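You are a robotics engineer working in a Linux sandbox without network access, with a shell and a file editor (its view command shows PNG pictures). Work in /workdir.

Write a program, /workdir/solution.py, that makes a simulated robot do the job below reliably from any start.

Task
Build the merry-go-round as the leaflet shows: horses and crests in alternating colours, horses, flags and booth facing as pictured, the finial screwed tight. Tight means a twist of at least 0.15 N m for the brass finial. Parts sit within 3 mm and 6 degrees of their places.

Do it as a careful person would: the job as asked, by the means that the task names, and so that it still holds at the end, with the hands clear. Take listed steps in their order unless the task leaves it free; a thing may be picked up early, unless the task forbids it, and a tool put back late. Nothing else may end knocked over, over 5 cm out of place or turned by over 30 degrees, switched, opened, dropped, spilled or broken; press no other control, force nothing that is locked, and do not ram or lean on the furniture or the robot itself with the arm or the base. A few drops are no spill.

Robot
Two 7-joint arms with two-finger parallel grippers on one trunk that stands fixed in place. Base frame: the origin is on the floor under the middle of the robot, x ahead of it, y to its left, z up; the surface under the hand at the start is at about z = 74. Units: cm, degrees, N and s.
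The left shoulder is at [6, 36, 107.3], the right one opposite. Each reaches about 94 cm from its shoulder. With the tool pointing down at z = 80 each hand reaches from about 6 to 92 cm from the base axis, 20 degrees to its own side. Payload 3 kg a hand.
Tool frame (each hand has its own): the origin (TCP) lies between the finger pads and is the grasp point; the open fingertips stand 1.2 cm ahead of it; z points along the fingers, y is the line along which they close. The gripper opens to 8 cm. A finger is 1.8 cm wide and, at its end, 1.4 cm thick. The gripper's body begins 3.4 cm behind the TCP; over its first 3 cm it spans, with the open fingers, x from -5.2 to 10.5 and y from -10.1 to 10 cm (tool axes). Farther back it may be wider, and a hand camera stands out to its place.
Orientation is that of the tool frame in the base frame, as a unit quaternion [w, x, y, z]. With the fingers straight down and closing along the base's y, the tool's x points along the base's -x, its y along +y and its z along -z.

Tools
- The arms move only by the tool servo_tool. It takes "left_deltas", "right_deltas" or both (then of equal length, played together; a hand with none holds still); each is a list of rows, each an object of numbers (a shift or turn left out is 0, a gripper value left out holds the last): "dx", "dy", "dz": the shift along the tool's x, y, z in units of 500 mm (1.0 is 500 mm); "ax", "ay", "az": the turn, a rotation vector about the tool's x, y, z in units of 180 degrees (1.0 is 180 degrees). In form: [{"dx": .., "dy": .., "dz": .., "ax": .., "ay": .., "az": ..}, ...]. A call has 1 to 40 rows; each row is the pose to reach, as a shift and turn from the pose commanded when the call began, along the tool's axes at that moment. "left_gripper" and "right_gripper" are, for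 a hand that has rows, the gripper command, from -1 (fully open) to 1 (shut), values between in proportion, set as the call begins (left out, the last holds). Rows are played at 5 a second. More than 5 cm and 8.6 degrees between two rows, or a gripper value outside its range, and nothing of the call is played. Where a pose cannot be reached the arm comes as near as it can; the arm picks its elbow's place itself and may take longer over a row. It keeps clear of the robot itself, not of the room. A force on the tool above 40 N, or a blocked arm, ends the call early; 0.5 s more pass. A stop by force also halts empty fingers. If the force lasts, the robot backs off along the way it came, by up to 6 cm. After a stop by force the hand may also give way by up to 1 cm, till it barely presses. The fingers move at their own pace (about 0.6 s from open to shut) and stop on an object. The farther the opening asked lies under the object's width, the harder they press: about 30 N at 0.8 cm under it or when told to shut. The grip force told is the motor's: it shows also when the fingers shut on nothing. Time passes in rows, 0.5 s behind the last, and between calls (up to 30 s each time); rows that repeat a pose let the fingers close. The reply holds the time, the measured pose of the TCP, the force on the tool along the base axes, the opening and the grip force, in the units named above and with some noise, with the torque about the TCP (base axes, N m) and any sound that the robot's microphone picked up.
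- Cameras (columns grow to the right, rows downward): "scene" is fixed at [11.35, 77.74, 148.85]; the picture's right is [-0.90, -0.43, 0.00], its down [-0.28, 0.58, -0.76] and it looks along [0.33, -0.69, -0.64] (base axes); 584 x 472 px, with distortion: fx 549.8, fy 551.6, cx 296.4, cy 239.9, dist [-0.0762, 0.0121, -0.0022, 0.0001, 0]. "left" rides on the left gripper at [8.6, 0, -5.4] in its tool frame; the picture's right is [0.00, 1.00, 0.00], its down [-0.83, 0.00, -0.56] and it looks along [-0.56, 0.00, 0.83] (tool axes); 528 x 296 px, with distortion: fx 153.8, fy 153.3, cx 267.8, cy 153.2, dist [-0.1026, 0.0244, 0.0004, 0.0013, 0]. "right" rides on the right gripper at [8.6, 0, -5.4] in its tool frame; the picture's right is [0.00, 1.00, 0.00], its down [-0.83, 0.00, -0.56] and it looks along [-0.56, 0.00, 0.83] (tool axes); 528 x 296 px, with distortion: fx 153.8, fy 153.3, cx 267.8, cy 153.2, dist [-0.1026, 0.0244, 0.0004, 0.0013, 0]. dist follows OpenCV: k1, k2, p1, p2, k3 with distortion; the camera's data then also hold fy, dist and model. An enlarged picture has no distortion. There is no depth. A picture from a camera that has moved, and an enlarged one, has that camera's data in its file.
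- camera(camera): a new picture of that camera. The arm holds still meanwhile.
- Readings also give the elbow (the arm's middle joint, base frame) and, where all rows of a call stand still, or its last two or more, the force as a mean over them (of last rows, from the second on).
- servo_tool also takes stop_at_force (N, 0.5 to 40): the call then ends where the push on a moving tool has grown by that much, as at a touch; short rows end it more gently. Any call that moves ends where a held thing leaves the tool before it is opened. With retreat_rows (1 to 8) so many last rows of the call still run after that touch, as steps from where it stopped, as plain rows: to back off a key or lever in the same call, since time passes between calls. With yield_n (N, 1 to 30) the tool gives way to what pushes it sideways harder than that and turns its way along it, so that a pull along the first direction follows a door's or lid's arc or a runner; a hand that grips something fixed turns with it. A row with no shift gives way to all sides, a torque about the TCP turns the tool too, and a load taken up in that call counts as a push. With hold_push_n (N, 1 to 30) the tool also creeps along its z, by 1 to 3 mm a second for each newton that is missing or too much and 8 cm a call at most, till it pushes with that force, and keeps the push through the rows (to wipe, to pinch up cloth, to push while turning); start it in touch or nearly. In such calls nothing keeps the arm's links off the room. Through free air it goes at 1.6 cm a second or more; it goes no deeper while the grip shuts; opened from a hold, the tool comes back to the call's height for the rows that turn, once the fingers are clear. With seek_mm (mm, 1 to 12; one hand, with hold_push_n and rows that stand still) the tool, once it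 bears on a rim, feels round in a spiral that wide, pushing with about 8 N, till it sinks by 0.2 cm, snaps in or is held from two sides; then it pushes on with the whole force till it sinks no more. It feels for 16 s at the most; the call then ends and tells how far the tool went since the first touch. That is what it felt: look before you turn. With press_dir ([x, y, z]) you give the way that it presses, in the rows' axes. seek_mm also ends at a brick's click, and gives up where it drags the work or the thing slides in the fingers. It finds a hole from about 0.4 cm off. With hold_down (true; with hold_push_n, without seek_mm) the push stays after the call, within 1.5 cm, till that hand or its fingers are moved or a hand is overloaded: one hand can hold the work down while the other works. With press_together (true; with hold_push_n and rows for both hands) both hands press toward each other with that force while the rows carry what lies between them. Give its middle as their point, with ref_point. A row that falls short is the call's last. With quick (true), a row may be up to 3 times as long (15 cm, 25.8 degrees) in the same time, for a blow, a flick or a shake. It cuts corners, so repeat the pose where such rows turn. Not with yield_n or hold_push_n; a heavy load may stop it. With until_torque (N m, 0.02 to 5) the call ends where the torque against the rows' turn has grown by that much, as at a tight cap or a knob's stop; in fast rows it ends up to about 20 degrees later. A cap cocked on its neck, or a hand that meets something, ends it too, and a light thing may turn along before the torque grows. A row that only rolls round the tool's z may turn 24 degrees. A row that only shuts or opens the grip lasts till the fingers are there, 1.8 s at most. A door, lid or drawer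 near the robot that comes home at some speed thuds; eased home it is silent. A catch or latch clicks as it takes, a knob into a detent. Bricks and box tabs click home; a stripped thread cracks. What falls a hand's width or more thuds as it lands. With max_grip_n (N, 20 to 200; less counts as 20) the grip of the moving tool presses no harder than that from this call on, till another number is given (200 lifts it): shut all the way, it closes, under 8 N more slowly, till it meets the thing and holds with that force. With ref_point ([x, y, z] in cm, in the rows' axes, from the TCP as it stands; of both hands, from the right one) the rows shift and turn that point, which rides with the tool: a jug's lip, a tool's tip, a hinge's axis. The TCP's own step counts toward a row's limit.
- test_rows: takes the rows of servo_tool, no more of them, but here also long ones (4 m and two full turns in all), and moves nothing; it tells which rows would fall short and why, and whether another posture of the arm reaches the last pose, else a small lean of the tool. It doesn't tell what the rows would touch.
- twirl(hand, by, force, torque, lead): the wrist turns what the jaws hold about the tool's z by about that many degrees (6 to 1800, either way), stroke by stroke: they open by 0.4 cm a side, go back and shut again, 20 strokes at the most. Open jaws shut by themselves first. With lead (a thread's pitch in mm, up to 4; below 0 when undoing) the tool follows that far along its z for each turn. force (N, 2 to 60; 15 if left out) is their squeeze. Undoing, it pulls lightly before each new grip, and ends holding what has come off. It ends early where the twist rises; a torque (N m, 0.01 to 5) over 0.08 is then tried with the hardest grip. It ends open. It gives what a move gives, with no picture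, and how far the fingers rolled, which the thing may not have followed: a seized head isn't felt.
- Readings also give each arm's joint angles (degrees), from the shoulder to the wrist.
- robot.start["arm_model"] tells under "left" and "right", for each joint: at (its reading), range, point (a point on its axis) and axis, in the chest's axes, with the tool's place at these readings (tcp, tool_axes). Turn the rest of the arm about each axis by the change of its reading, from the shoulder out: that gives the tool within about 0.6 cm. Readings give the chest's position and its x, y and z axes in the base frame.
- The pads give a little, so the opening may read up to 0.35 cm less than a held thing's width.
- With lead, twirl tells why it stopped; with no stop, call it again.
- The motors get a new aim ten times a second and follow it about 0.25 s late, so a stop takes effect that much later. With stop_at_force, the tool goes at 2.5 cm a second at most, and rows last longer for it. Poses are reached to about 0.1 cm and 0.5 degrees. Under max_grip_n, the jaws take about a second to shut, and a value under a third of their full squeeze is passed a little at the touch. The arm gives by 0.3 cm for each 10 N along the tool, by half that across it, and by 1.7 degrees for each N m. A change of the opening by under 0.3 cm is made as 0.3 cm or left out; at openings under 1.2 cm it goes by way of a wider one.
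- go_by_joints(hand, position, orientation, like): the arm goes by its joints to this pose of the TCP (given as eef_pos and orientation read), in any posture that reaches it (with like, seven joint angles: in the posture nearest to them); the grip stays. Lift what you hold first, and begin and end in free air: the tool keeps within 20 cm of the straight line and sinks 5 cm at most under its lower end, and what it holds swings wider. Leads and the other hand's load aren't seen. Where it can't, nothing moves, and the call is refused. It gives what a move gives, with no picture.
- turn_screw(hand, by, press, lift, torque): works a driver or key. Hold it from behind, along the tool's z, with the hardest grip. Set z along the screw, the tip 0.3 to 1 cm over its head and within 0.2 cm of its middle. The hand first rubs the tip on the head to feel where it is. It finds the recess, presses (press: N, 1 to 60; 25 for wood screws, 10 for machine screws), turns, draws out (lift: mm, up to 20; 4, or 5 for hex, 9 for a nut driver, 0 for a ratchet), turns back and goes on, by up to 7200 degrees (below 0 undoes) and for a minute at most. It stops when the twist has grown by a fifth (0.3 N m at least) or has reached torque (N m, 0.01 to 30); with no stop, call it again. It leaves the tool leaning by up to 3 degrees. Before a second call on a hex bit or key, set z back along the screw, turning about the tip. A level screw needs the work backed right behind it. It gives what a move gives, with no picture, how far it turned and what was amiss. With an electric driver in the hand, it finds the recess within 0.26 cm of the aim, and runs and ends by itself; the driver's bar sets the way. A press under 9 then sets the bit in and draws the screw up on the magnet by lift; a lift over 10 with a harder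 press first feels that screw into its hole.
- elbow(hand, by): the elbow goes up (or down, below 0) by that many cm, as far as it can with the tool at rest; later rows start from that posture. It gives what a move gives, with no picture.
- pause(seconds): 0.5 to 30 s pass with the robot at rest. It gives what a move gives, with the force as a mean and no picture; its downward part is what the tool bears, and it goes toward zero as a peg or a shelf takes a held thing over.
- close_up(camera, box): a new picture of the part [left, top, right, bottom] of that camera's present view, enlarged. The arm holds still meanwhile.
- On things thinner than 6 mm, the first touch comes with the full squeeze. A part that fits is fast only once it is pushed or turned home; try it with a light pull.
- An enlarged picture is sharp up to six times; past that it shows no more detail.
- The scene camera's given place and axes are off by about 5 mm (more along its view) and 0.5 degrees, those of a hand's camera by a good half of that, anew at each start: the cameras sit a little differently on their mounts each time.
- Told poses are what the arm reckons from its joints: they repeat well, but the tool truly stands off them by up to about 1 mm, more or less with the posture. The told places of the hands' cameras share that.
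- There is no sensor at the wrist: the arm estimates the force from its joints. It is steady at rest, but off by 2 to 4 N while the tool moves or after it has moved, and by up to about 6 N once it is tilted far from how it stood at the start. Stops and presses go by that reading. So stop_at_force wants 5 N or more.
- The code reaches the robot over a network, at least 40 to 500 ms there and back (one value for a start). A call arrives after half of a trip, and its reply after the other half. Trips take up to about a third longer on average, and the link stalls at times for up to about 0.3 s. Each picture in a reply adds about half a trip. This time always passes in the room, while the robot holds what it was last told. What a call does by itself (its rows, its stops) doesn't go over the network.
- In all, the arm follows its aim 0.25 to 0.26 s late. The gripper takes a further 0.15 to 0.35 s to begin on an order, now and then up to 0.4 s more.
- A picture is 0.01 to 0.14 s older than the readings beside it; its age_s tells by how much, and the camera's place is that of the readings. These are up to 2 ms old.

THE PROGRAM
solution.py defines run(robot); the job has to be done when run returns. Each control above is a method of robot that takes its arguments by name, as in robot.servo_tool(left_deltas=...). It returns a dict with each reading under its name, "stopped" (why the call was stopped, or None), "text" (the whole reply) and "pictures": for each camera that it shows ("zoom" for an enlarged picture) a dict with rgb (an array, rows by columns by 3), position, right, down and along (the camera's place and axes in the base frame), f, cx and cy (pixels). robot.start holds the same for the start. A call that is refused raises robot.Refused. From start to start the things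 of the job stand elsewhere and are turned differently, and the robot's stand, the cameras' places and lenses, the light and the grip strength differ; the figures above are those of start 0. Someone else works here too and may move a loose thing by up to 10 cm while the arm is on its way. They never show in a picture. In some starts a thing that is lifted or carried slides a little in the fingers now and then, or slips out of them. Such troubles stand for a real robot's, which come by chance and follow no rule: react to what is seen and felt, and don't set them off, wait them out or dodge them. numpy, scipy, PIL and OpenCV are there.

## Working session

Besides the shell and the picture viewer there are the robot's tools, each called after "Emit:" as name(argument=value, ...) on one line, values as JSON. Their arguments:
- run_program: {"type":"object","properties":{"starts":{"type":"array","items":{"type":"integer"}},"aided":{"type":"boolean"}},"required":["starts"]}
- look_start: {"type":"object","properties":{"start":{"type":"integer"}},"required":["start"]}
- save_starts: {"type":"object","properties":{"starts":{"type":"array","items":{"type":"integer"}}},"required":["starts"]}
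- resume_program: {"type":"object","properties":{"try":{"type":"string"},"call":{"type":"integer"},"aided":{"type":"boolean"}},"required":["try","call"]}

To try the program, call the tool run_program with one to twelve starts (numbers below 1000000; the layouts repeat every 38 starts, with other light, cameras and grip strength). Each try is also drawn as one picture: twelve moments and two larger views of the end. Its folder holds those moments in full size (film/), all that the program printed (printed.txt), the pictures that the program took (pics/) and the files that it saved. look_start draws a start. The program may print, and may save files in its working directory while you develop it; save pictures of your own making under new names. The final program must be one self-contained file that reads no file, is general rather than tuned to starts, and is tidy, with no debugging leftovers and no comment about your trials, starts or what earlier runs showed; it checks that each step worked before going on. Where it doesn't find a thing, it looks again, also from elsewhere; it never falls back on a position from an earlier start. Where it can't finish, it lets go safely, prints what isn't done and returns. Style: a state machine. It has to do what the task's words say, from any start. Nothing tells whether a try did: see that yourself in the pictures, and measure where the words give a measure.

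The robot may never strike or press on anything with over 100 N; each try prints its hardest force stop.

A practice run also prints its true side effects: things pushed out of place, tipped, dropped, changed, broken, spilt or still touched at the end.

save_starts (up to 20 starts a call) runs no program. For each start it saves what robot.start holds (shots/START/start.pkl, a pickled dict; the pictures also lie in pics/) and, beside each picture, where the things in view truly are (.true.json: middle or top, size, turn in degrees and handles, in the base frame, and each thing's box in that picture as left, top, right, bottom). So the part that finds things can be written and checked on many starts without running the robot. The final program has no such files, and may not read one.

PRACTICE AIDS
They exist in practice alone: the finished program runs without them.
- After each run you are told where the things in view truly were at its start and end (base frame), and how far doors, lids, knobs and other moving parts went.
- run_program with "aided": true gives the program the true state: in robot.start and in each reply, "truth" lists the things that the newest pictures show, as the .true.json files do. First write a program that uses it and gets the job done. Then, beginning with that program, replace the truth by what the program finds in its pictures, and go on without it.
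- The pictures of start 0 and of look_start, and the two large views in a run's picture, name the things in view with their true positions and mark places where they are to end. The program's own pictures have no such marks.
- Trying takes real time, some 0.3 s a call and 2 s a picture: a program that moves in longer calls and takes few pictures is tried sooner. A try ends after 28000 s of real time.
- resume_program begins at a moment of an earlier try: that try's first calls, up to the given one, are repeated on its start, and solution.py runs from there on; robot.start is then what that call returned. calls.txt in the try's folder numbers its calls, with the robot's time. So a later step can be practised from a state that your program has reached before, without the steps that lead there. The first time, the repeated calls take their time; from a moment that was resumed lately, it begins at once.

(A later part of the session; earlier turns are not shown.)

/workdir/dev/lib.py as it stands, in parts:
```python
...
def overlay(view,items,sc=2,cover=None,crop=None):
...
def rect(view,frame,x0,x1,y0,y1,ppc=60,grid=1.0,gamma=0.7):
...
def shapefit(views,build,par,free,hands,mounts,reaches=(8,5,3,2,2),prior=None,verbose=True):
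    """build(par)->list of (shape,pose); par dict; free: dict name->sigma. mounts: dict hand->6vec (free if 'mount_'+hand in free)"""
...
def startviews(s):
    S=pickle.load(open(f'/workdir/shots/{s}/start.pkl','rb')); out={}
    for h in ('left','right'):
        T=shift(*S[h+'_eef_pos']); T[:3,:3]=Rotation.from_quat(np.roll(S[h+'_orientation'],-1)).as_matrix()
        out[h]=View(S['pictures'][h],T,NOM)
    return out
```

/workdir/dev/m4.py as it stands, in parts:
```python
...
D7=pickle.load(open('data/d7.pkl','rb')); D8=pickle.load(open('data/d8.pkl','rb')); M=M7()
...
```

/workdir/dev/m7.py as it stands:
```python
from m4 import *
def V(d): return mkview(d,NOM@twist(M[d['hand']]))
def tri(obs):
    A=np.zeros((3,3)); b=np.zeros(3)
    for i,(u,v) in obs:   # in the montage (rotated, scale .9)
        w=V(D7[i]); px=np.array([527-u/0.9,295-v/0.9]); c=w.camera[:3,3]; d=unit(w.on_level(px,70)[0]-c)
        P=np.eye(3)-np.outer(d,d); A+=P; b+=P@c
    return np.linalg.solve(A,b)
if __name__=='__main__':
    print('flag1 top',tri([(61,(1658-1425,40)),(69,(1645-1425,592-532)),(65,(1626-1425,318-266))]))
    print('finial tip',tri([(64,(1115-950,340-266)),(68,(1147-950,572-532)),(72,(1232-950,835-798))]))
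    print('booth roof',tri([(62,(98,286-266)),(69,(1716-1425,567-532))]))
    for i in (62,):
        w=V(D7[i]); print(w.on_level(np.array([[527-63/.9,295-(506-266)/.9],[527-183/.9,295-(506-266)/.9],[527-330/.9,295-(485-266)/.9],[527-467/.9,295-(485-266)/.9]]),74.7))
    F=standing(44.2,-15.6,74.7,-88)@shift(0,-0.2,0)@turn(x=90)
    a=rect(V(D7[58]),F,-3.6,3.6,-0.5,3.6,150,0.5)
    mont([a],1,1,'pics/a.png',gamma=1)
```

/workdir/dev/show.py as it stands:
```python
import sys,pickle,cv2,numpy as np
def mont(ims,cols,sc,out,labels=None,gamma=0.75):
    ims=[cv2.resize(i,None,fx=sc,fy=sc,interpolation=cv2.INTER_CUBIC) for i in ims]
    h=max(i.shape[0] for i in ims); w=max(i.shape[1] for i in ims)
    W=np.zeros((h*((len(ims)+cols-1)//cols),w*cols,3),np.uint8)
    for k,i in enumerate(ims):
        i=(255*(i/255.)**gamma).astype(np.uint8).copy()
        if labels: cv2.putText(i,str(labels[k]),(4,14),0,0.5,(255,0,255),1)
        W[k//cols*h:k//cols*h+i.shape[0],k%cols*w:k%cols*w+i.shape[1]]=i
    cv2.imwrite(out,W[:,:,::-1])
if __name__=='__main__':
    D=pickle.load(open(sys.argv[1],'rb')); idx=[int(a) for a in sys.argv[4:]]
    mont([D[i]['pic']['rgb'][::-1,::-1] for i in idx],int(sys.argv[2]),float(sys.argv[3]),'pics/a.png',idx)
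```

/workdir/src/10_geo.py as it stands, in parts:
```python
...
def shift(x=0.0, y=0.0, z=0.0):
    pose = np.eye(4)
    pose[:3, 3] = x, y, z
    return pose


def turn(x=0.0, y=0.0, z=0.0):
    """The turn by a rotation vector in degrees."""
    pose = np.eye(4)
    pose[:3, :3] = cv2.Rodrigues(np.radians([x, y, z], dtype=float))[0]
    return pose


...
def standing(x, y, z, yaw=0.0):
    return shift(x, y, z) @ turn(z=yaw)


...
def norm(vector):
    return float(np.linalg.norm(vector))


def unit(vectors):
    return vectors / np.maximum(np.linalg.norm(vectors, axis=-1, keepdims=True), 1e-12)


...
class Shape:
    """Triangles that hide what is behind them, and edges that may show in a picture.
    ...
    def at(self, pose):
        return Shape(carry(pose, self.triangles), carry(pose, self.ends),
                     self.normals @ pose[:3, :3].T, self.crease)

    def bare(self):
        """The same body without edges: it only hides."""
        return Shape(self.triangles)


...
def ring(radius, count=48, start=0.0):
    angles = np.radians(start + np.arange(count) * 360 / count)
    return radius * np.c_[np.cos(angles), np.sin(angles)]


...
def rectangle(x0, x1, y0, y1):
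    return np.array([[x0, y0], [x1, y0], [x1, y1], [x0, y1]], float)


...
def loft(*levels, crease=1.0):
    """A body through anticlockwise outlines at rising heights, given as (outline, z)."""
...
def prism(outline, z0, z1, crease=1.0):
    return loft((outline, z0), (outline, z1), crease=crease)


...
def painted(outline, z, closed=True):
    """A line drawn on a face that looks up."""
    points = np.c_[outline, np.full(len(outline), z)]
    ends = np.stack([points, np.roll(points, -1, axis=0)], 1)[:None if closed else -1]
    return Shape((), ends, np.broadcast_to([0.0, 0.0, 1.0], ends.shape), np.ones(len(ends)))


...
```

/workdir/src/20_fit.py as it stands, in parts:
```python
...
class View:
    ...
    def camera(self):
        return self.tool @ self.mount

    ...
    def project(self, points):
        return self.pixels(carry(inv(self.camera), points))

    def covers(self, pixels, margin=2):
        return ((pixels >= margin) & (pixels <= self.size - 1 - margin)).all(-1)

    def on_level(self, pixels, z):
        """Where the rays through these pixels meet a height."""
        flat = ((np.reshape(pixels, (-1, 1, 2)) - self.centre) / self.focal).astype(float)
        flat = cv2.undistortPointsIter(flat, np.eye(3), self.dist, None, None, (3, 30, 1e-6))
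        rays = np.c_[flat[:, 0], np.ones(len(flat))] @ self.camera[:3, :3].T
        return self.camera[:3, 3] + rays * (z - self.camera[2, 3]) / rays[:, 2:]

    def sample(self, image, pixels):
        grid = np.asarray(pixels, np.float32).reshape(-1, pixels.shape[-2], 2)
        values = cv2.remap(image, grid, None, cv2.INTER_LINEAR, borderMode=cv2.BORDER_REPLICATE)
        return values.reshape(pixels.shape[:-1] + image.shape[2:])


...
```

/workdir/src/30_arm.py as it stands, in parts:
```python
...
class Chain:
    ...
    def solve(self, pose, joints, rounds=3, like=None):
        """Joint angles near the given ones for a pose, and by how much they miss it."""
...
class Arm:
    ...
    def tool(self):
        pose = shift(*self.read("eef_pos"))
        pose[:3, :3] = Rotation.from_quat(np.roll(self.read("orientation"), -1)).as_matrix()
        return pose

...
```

View /workdir/pics/b.png

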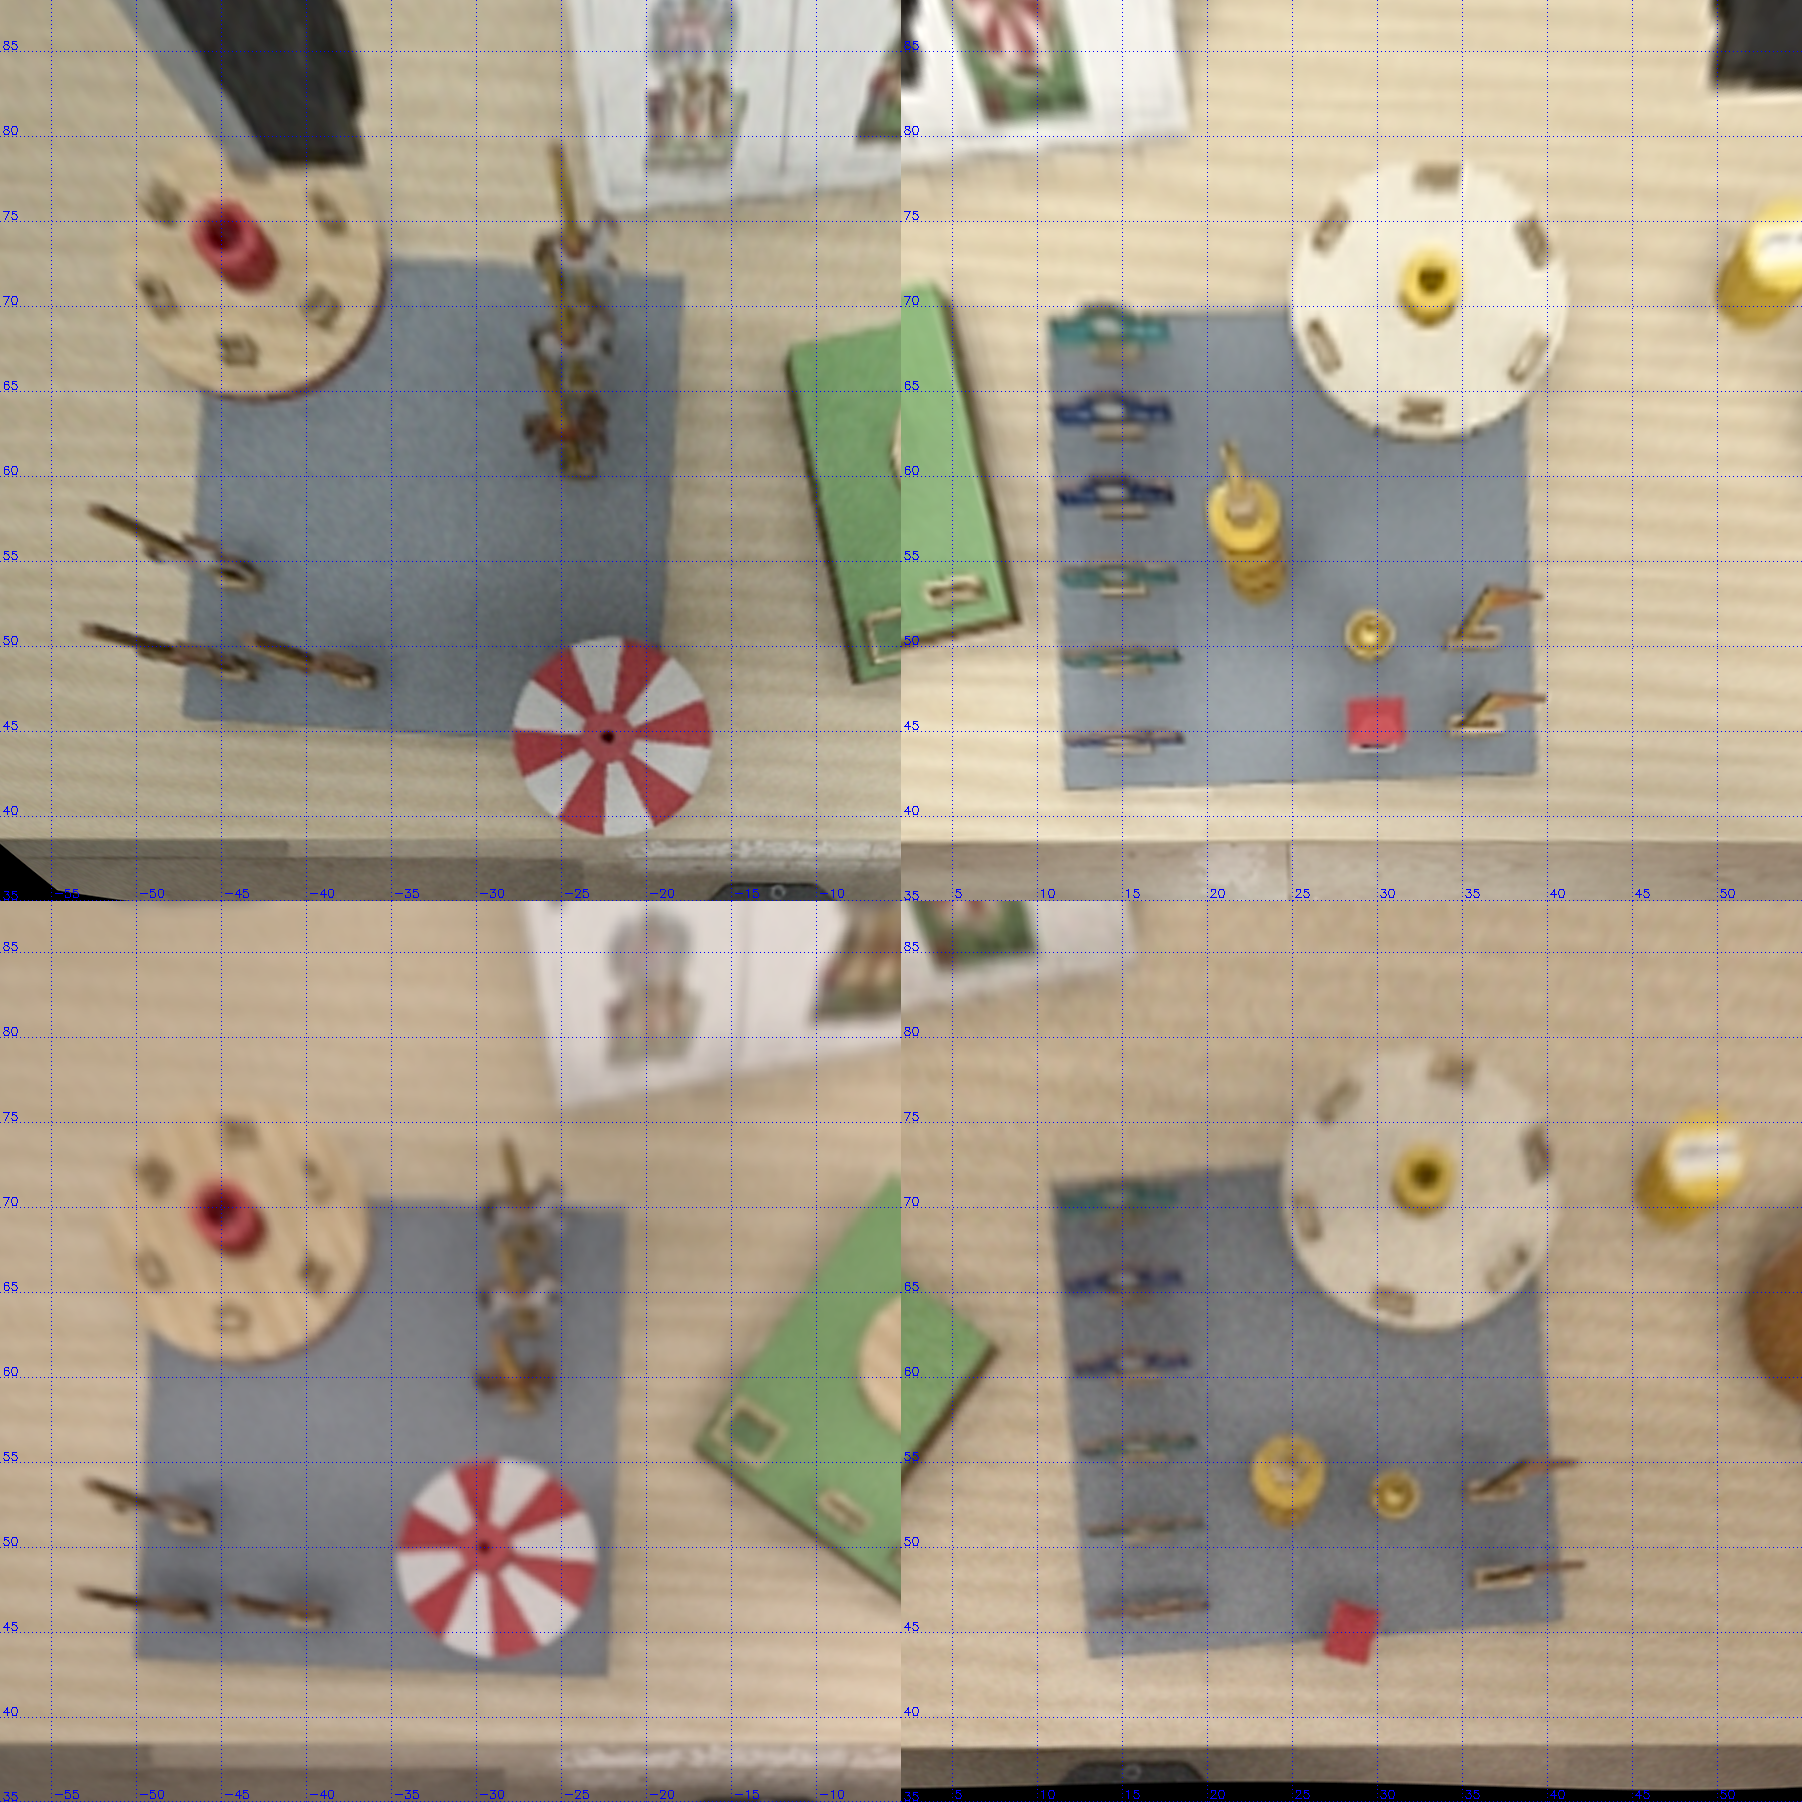

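View /workdir/pics/a.png

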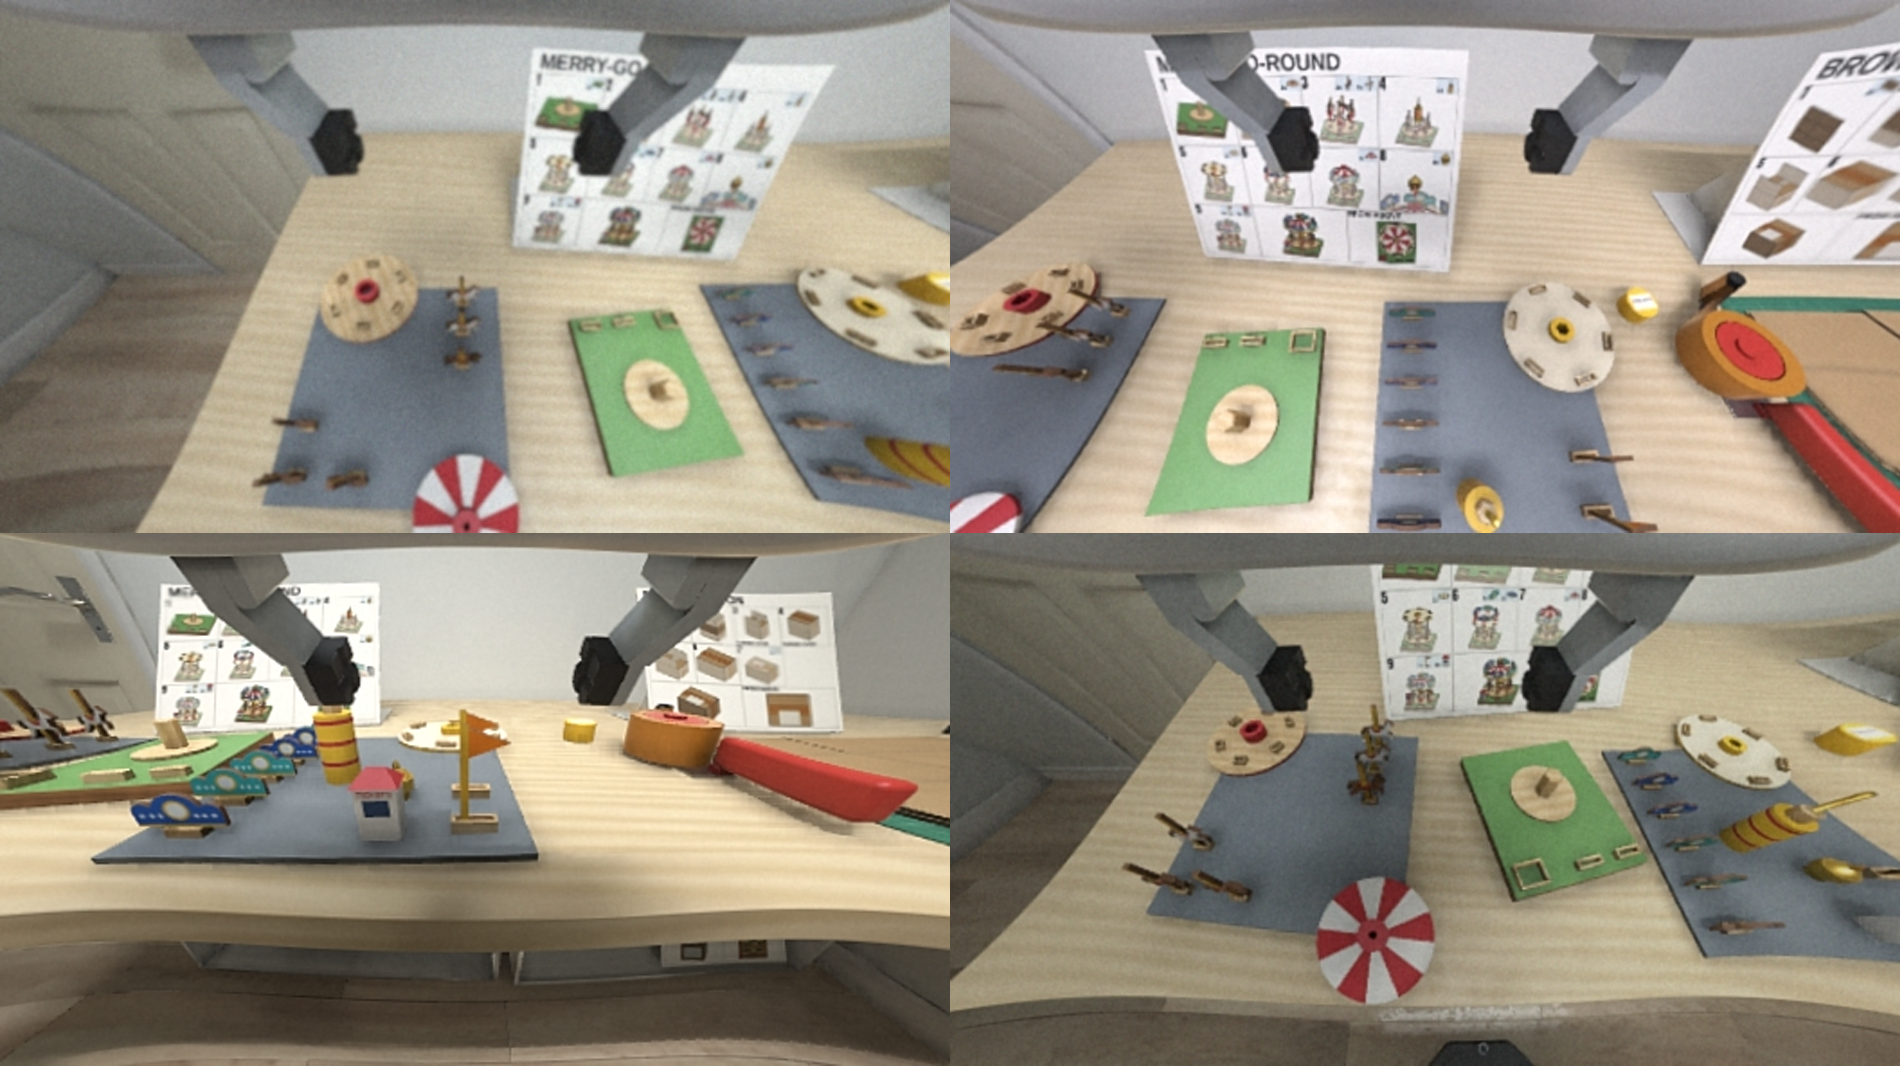

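```bash
cd /workdir && cat > dev/m13.py <<'E'
from lib import *
v=startviews(5)
def tri(obs):
    A=np.zeros((3,3)); b=np.zeros(3)
    for w,(u,vv) in obs:
        px=np.array([527-u/1.8,295-vv/1.8]); c=w.camera[:3,3]; d=unit(w.on_level(px,70)[0]-c)
        P=np.eye(3)-np.outer(d,d); A+=P; b+=P@c
    return np.linalg.solve(A,b)
C=[tri([(v['left'],a),(v['right'],b)]) for a,b in (((514,246),(256,256)),((735,261),(498,270)),((533,48),(195,51)),((835,66),(517,51)))]
print(np.array(C)); print(norm(C[0]-C[1]),norm(C[2]-C[3]),norm(C[0]-C[2]),norm(C[1]-C[3]))
ims=[]
for s in range(38):
    vs=startviews(s); F=standing(0,0,74.3,-90)
    T={}
    for h in ('left','right','scene'):
        for t in json.load(open(f'shots/{s}/pics/000_{h}.true.json'))['things']: T[(t['name'],tuple(t['centre']))]=t
    p=[t for t in T.values() if 'plinth' in t['name']][0]['centre']
    a=rect(vs['left'],F,-p[1]-55,-p[1],p[0]-32,p[0]+26,4.3,0,0.9); b=rect(vs['right'],F,-p[1],-p[1]+60,p[0]-32,p[0]+26,4.3,0,0.9)
    ims.append(np.concatenate([a,b],1))
mont(ims[:20],4,1,'pics/a.png',list(range(38)),gamma=1)
mont(ims[20:],4,1,'pics/b.png',list(range(20,38)),gamma=1)
E
python dev/m13.py
```

```text
[[ 75.869  17.715  74.739]
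 [ 72.879 -23.853  74.807]
 [ 91.119  16.804 100.511]
 [ 87.909 -24.853 100.451]]
41.67533370169638 41.780313444039564 29.959709234090976 29.740925478935992
```

View /workdir/pics/a.png

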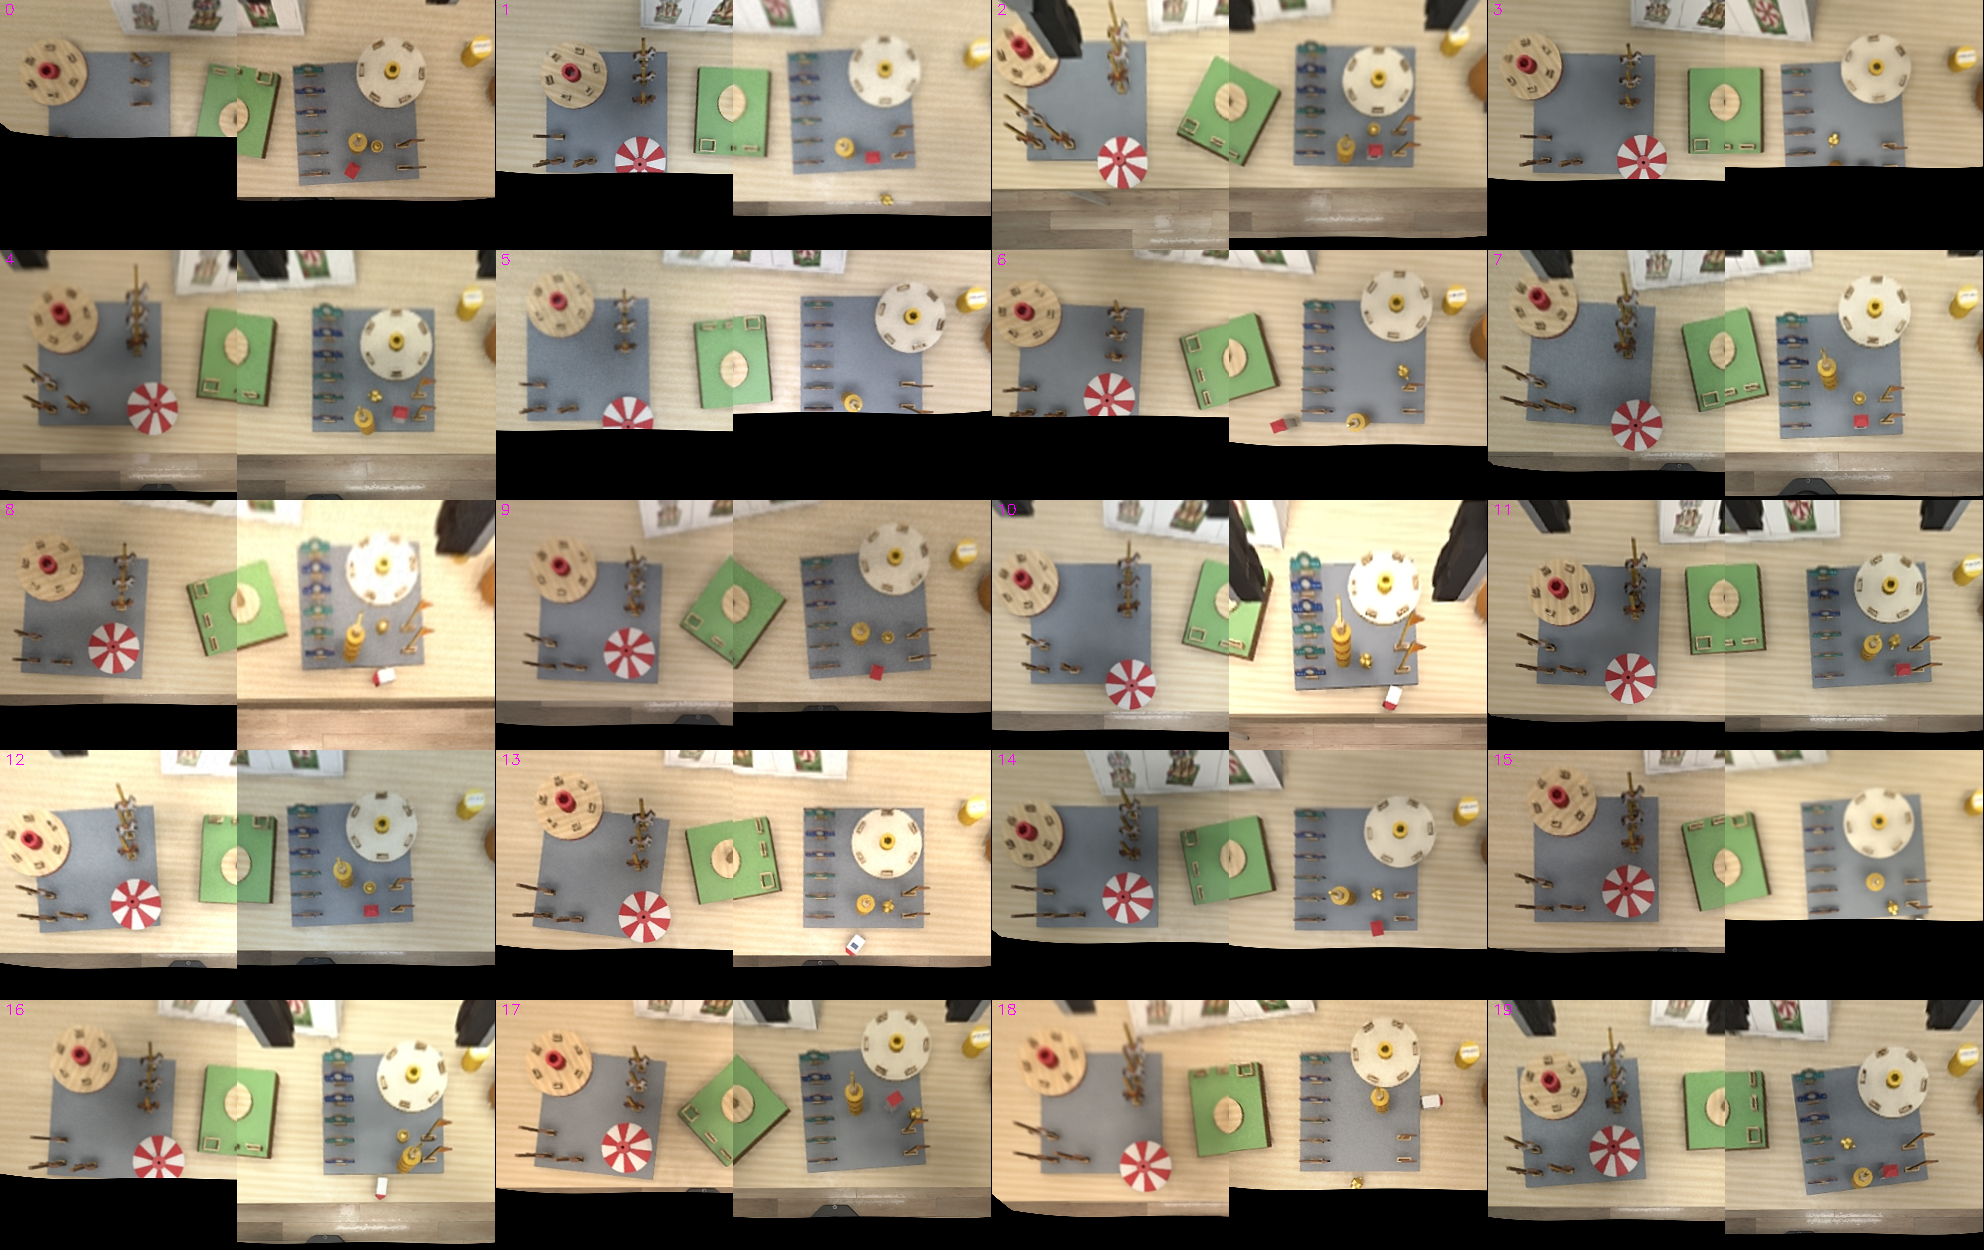

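View /workdir/pics/b.png

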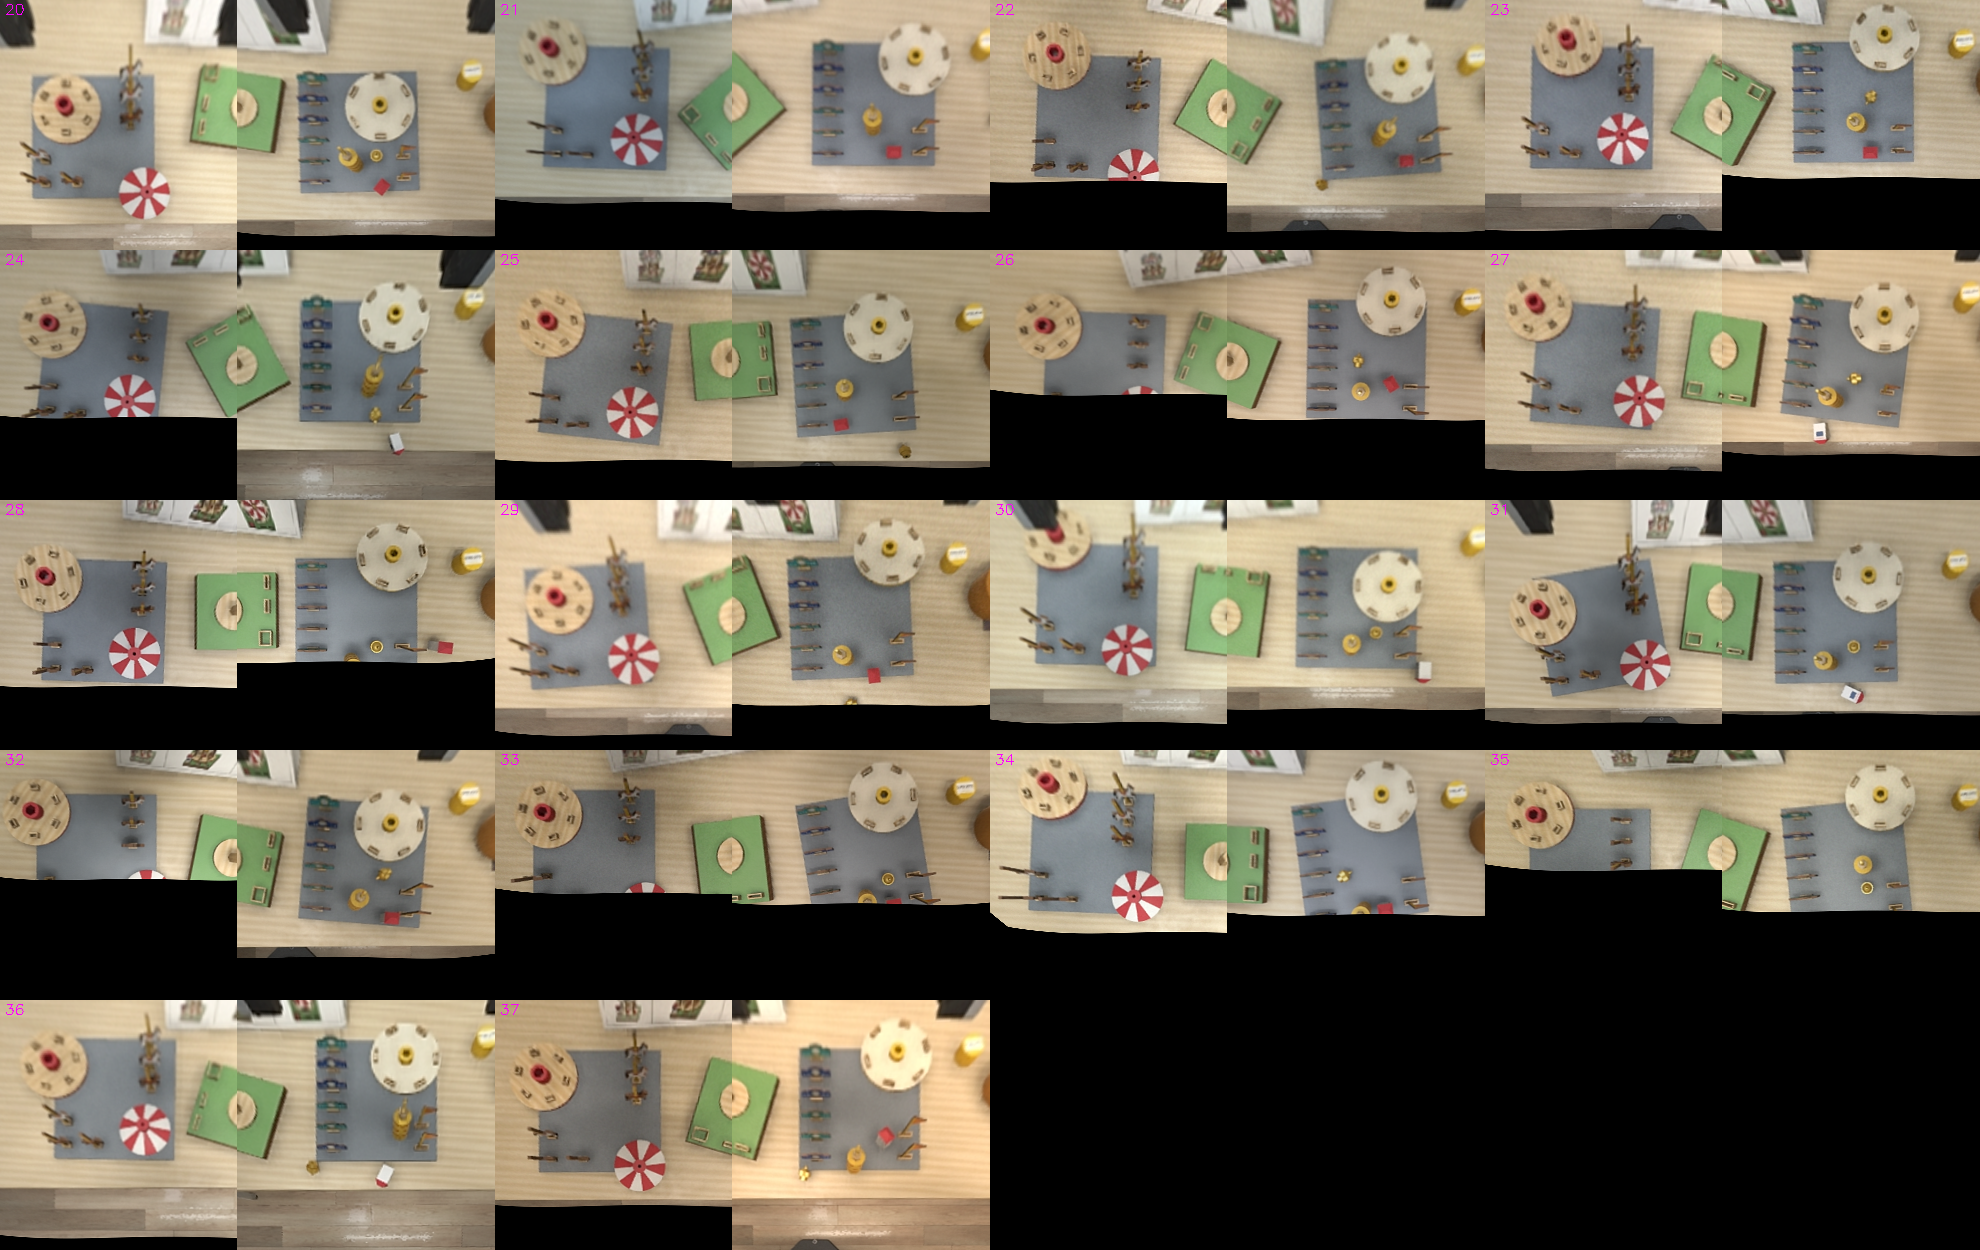

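```bash
cd /workdir
cat > dev/c1.py <<'E'
from lib import *
import collections
R=collections.defaultdict(list)
for s in range(38):
    vs=startviews(s); T={}
    for h in ('left','right','scene'):
        for t in json.load(open(f'shots/{s}/pics/000_{h}.true.json'))['things']: T[(t['name'],tuple(t['centre']))]=t
    for h,v in vs.items():
        def col(P):
            px=v.project(np.array(P,float)); px=px[v.covers(px)]
            if len(px)<3: return np.full(3,np.nan)
            c=np.median(v.sample(v.rgb.astype(np.float32),px[None])[0],0)+8
            return np.array([np.log(c[0]/c[1]),np.log(c[2]/c[1]),c[1]])
        p=[t for t in T.values() if 'plinth' in t['name']][0]; c=np.array(p['centre']); sg=1 if h=='left' else -1
        R['green'].append(col([[c[0]+x,c[1]+y,75.6] for x,y in ring(7,12)]))
        R['mat'].append(col([[c[0]+x,c[1]+y+sg*(32 if sg>0 else 26),74.7] for x in np.arange(-8,4) for y in np.arange(-4,4)]))
        R['table'].append(col([[c[0]+x,c[1]+y,74] for x in (-15,-14,14) for y in np.arange(-8,9)]))
        f=v.rgb.reshape(-1,3).astype(float)+8; u=np.log(f[:,0]/f[:,1]); w=np.log(f[:,2]/f[:,1]); 
        ok=(f.max(1)<250)&(f[:,1]>60)&(abs(u)<.3)&(w>-.45)&(w<.25); R['grey'].append([np.median(u[ok]),np.median(w[ok]),np.median(f[:,1])])
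        palm=f.reshape(296,528,3)[285:,150:380].reshape(-1,3).mean(0); R['palm'].append([np.log(palm[0]/palm[1]),np.log(palm[2]/palm[1]),palm[1]])
        for t in T.values():
            c=np.array(t['centre'])
            if h=='left' and 'platform' in t['name']: R['red'].append(col([[c[0]+x,c[1]+y,t['foot_top_z'][1]-.1] for x,y in ring(1.45,12)]))
            if h=='right' and 'deck' in t['name']: R['yellow'].append(col([[c[0]+x,c[1]+y,t['foot_top_z'][1]] for x,y in ring(1.35,12)])); R['cream'].append(col([[c[0]+x,c[1]+y,75.2] for x,y in ring(4,12)]))
R={k:np.array(a) for k,a in R.items()}
for k,a in R.items(): print(k,np.nanmean(a,0),np.nanstd(a,0),np.nanmin(a,0),np.nanmax(a,0))
for ref in ('grey','palm','mat'):
    print(ref,{k:np.nanstd(R[k]-R[ref],0)[:2].round(3).tolist() for k in ('green','mat','table')})
E
python dev/c1.py
```

```text
green [ -0.257  -0.457 168.344] [ 0.036  0.042 19.332] [ -0.373  -0.56  131.949] [ -0.162  -0.336 225.408]
mat [ -0.025   0.011 123.502] [ 0.039  0.037 18.903] [-0.13  -0.081 90.141] [  0.136   0.119 181.238]
table [  0.1    -0.203 196.149] [ 0.036  0.036 23.227] [  0.002  -0.295 155.158] [  0.185  -0.096 262.062]
grey [  0.079  -0.152 144.947] [ 0.036  0.035 15.761] [ -0.023  -0.241 108.   ] [  0.179  -0.059 195.   ]
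palm [  0.03   -0.046 112.823] [ 0.031  0.03  15.282] [-0.06  -0.108 85.743] [  0.108   0.023 173.796]
red [ 0.747 -0.084 79.623] [ 0.204  0.086 24.519] [ 0.184 -0.318 33.735] [  1.127   0.043 126.807]
yellow [  0.168  -0.661 177.686] [ 0.041  0.104 25.13 ] [  0.063  -0.869 137.204] [  0.229  -0.424 241.432]
cream [  0.049  -0.131 212.095] [ 0.028  0.043 24.607] [ -0.016  -0.221 174.641] [  0.105  -0.001 262.883]
grey {'green': [0.025, 0.018], 'mat': [0.025, 0.018], 'table': [0.029, 0.018]}
palm {'green': [0.018, 0.032], 'mat': [0.024, 0.027], 'table': [0.025, 0.022]}
mat {'green': [0.02199999988079071, 0.02500000037252903], 'mat': [0.0, 0.0], 'table': [0.03200000151991844, 0.020999999716877937]}
```

```bash
cd /workdir && python -c "
import pickle
p=pickle.load(open('data/plinth_final.pkl','rb')); print({k:round(float(v),3) for k,v in p.items() if not (k[0]=='g' and '_' in k)})"; cat dev/m2.py | head -20
cat > dev/m14.py <<'E'
from m7 import *
import lib
lib.HAND_COVER=lambda v,g:Shape()
def pads(p,gap):
    w,t,r=p['w'],p['tip'],p['r']
    arc=[(w-r+r*np.cos(a),t-r+r*np.sin(a)) for a in np.radians([0,30,60,90])]
    O=np.array([(-w,p['top']),(w,p['top'])]+arc+[(-x,z) for x,z in arc[::-1]])
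    pad=prism(O,-gap/2-p['th'],-gap/2-p['in'],crease=0).at(turn(x=90))
    pad=pad+painted(np.array([[p['cut'],gap/2+p['th']],[t-r,gap/2+p['th']]])*[-1,1],w,False).at(turn(y=90))
    pad2=pad.at(np.diag([1.,-1,1,1]))
    return pad+pad2
def cover(gap):
    f=loft((rectangle(-1.2,1.2,gap/2+1.1,gap/2+2.8),-3.4),(rectangle(-1,1,gap/2+0.6,gap/2+1.5),-0.5)).bare()
    return f+f.at(turn(z=180))
ims=[]
for d in (D8[17],D8[18],D8[19],D7[74],D7[75]):
    v=V(d); print(d['hand'],d['gap'])
    p=dict(w=.9,tip=1.2,r=.5,top=-.8,th=.92,cut=-.45,y=0.); p['in']=0.
    build=lambda p:[(pads(p,d['gap'])+cover(d['gap']),v.tool@shift(0,p['y'],0))]
    q=shapefit([v],build,p,dict(w=.02,tip=.1,top=.1,th=.1,y=.1,**{'in':.05}),[d['hand']],M,(6,4,3,2))
    ims.append(overlay(v,build(q),1.5))
mont(ims,2,1,'pics/a.png',gamma=.7)
E
python dev/m14.py
```

```text
{'w': 16.962, 'len': 19.553, 'back': 8.072, 'h': 1.597, 'dr': 4.2, 'dz': 2.2, 'hex': 2.001, 'hex2': 1.7, 'ch': 0.215, 'top': 5.792, 'bl': 2.639, 'bw': 2.032, 'bh': 0.996, 'wall': 0.324, 'bev': 0.125, 'bx': -6.194, 'by': -9.286, 'f1': 0.859, 'f2': 6.056, 'fy': -9.888, 'fl': 2.568, 'fw': 0.427, 'fh': 0.991, 'x': 60.847, 'y': 1.914, 'z': 74.0, 'yaw': -77.565, 'rx': 0.0, 'ry': 0.0, 'mleft0': -0.064, 'mleft1': 0.037, 'mleft2': 0.312, 'mleft3': -0.078, 'mleft4': 0.114, 'mleft5': -0.025, 'mright0': -0.084, 'mright1': -0.135, 'mright2': 0.532, 'mright3': -0.011, 'mright4': 0.003, 'mright5': 0.129}
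from lib import *
import time
D=pickle.load(open('data/d7.pkl','rb'))
def plinth(p):
    h=p['h']; s=prism(rectangle(-p['w']/2,p['w']/2,p['back']-p['len'],p['back']),0,h,crease=0.5)+lathe((p['dr'],h),(p['dr'],p['dz']),count=64)
    s=s+loft((hexagon(p['hex']),p['dz']),(hexagon(p['hex']),p['top']-p['ch']),(hexagon(p['hex2']),p['top']),crease=0.5)
    s=s+socket(p['bl'],p['bw'],p['bh'],p['wall'],p['bev']).at(shift(p['bx'],p['by'],h))
    for x in (p['f1'],p['f2']): s=s+socket(p['fl'],p['fw'],p['fh'],p['wall'],p['bev']).at(shift(x,p['fy'],h))
    return s
par=dict(w=17,len=19.6,back=8.2,h=1.6,dr=4.25,dz=2.0,hex=2.0,hex2=1.7,ch=0.2,top=5.8,bl=2.7,bw=2.1,bh=0.8,wall=0.35,bev=0.15,bx=-6.3,by=-9.4,f1=0.9,f2=6.2,fy=-9.9,fl=2.5,fw=0.5,fh=0.8,x=60.7,y=2.0,z=74,yaw=-77.5,rx=0,ry=0)
idx=list(range(0,16))+list(range(38,44)); 
if __name__=='__main__':
  for mode in ('tcp','cam'):
    views=[mkview(D[i],mode=mode) for i in idx]; hands=[D[i]['hand'] for i in idx]
    mounts=dict(left=np.zeros(6),right=np.zeros(6)); p=dict(par)
    free=dict(x=1,y=1,yaw=2)
    for h in mounts:
        for i in range(6): p[f'm{h}{i}']=0; free[f'm{h}{i}']=0.3 if i<3 else 0.3
    build=lambda p:[(plinth(p),standing(p['x'],p['y'],p['z'],p['yaw']))]
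    t=time.time()
left 1.99
reach 2 n 160 rms 0.134 inl 0.88
w=0.903(0.019)  tip=1.290(0.024)  top=-0.831(0.018)  th=0.933(0.007)  y=0.003(0.005)  in=0.013(0.009)
left 4.99
reach 2 n 160 rms 0.140 inl 0.85
w=0.902(0.018)  tip=1.292(0.022)  top=-0.780(0.022)  th=0.926(0.010)  y=0.001(0.005)  in=0.012(0.011)
left 8.0
reach 2 n 170 rms 0.138 inl 0.84
w=0.900(0.016)  tip=1.294(0.019)  top=-0.782(0.024)  th=0.915(0.012)  y=-0.000(0.005)  in=0.010(0.011)
right 1.99
reach 2 n 164 rms 0.125 inl 0.90
w=0.902(0.019)  tip=1.286(0.021)  top=-0.788(0.014)  th=0.940(0.007)  y=-0.014(0.004)  in=0.012(0.009)
right 8.0
reach 2 n 171 rms 0.137 inl 0.80
w=0.899(0.016)  tip=1.284(0.017)  top=-0.780(0.018)  th=0.928(0.012)  y=-0.018(0.005)  in=0.012(0.010)
```

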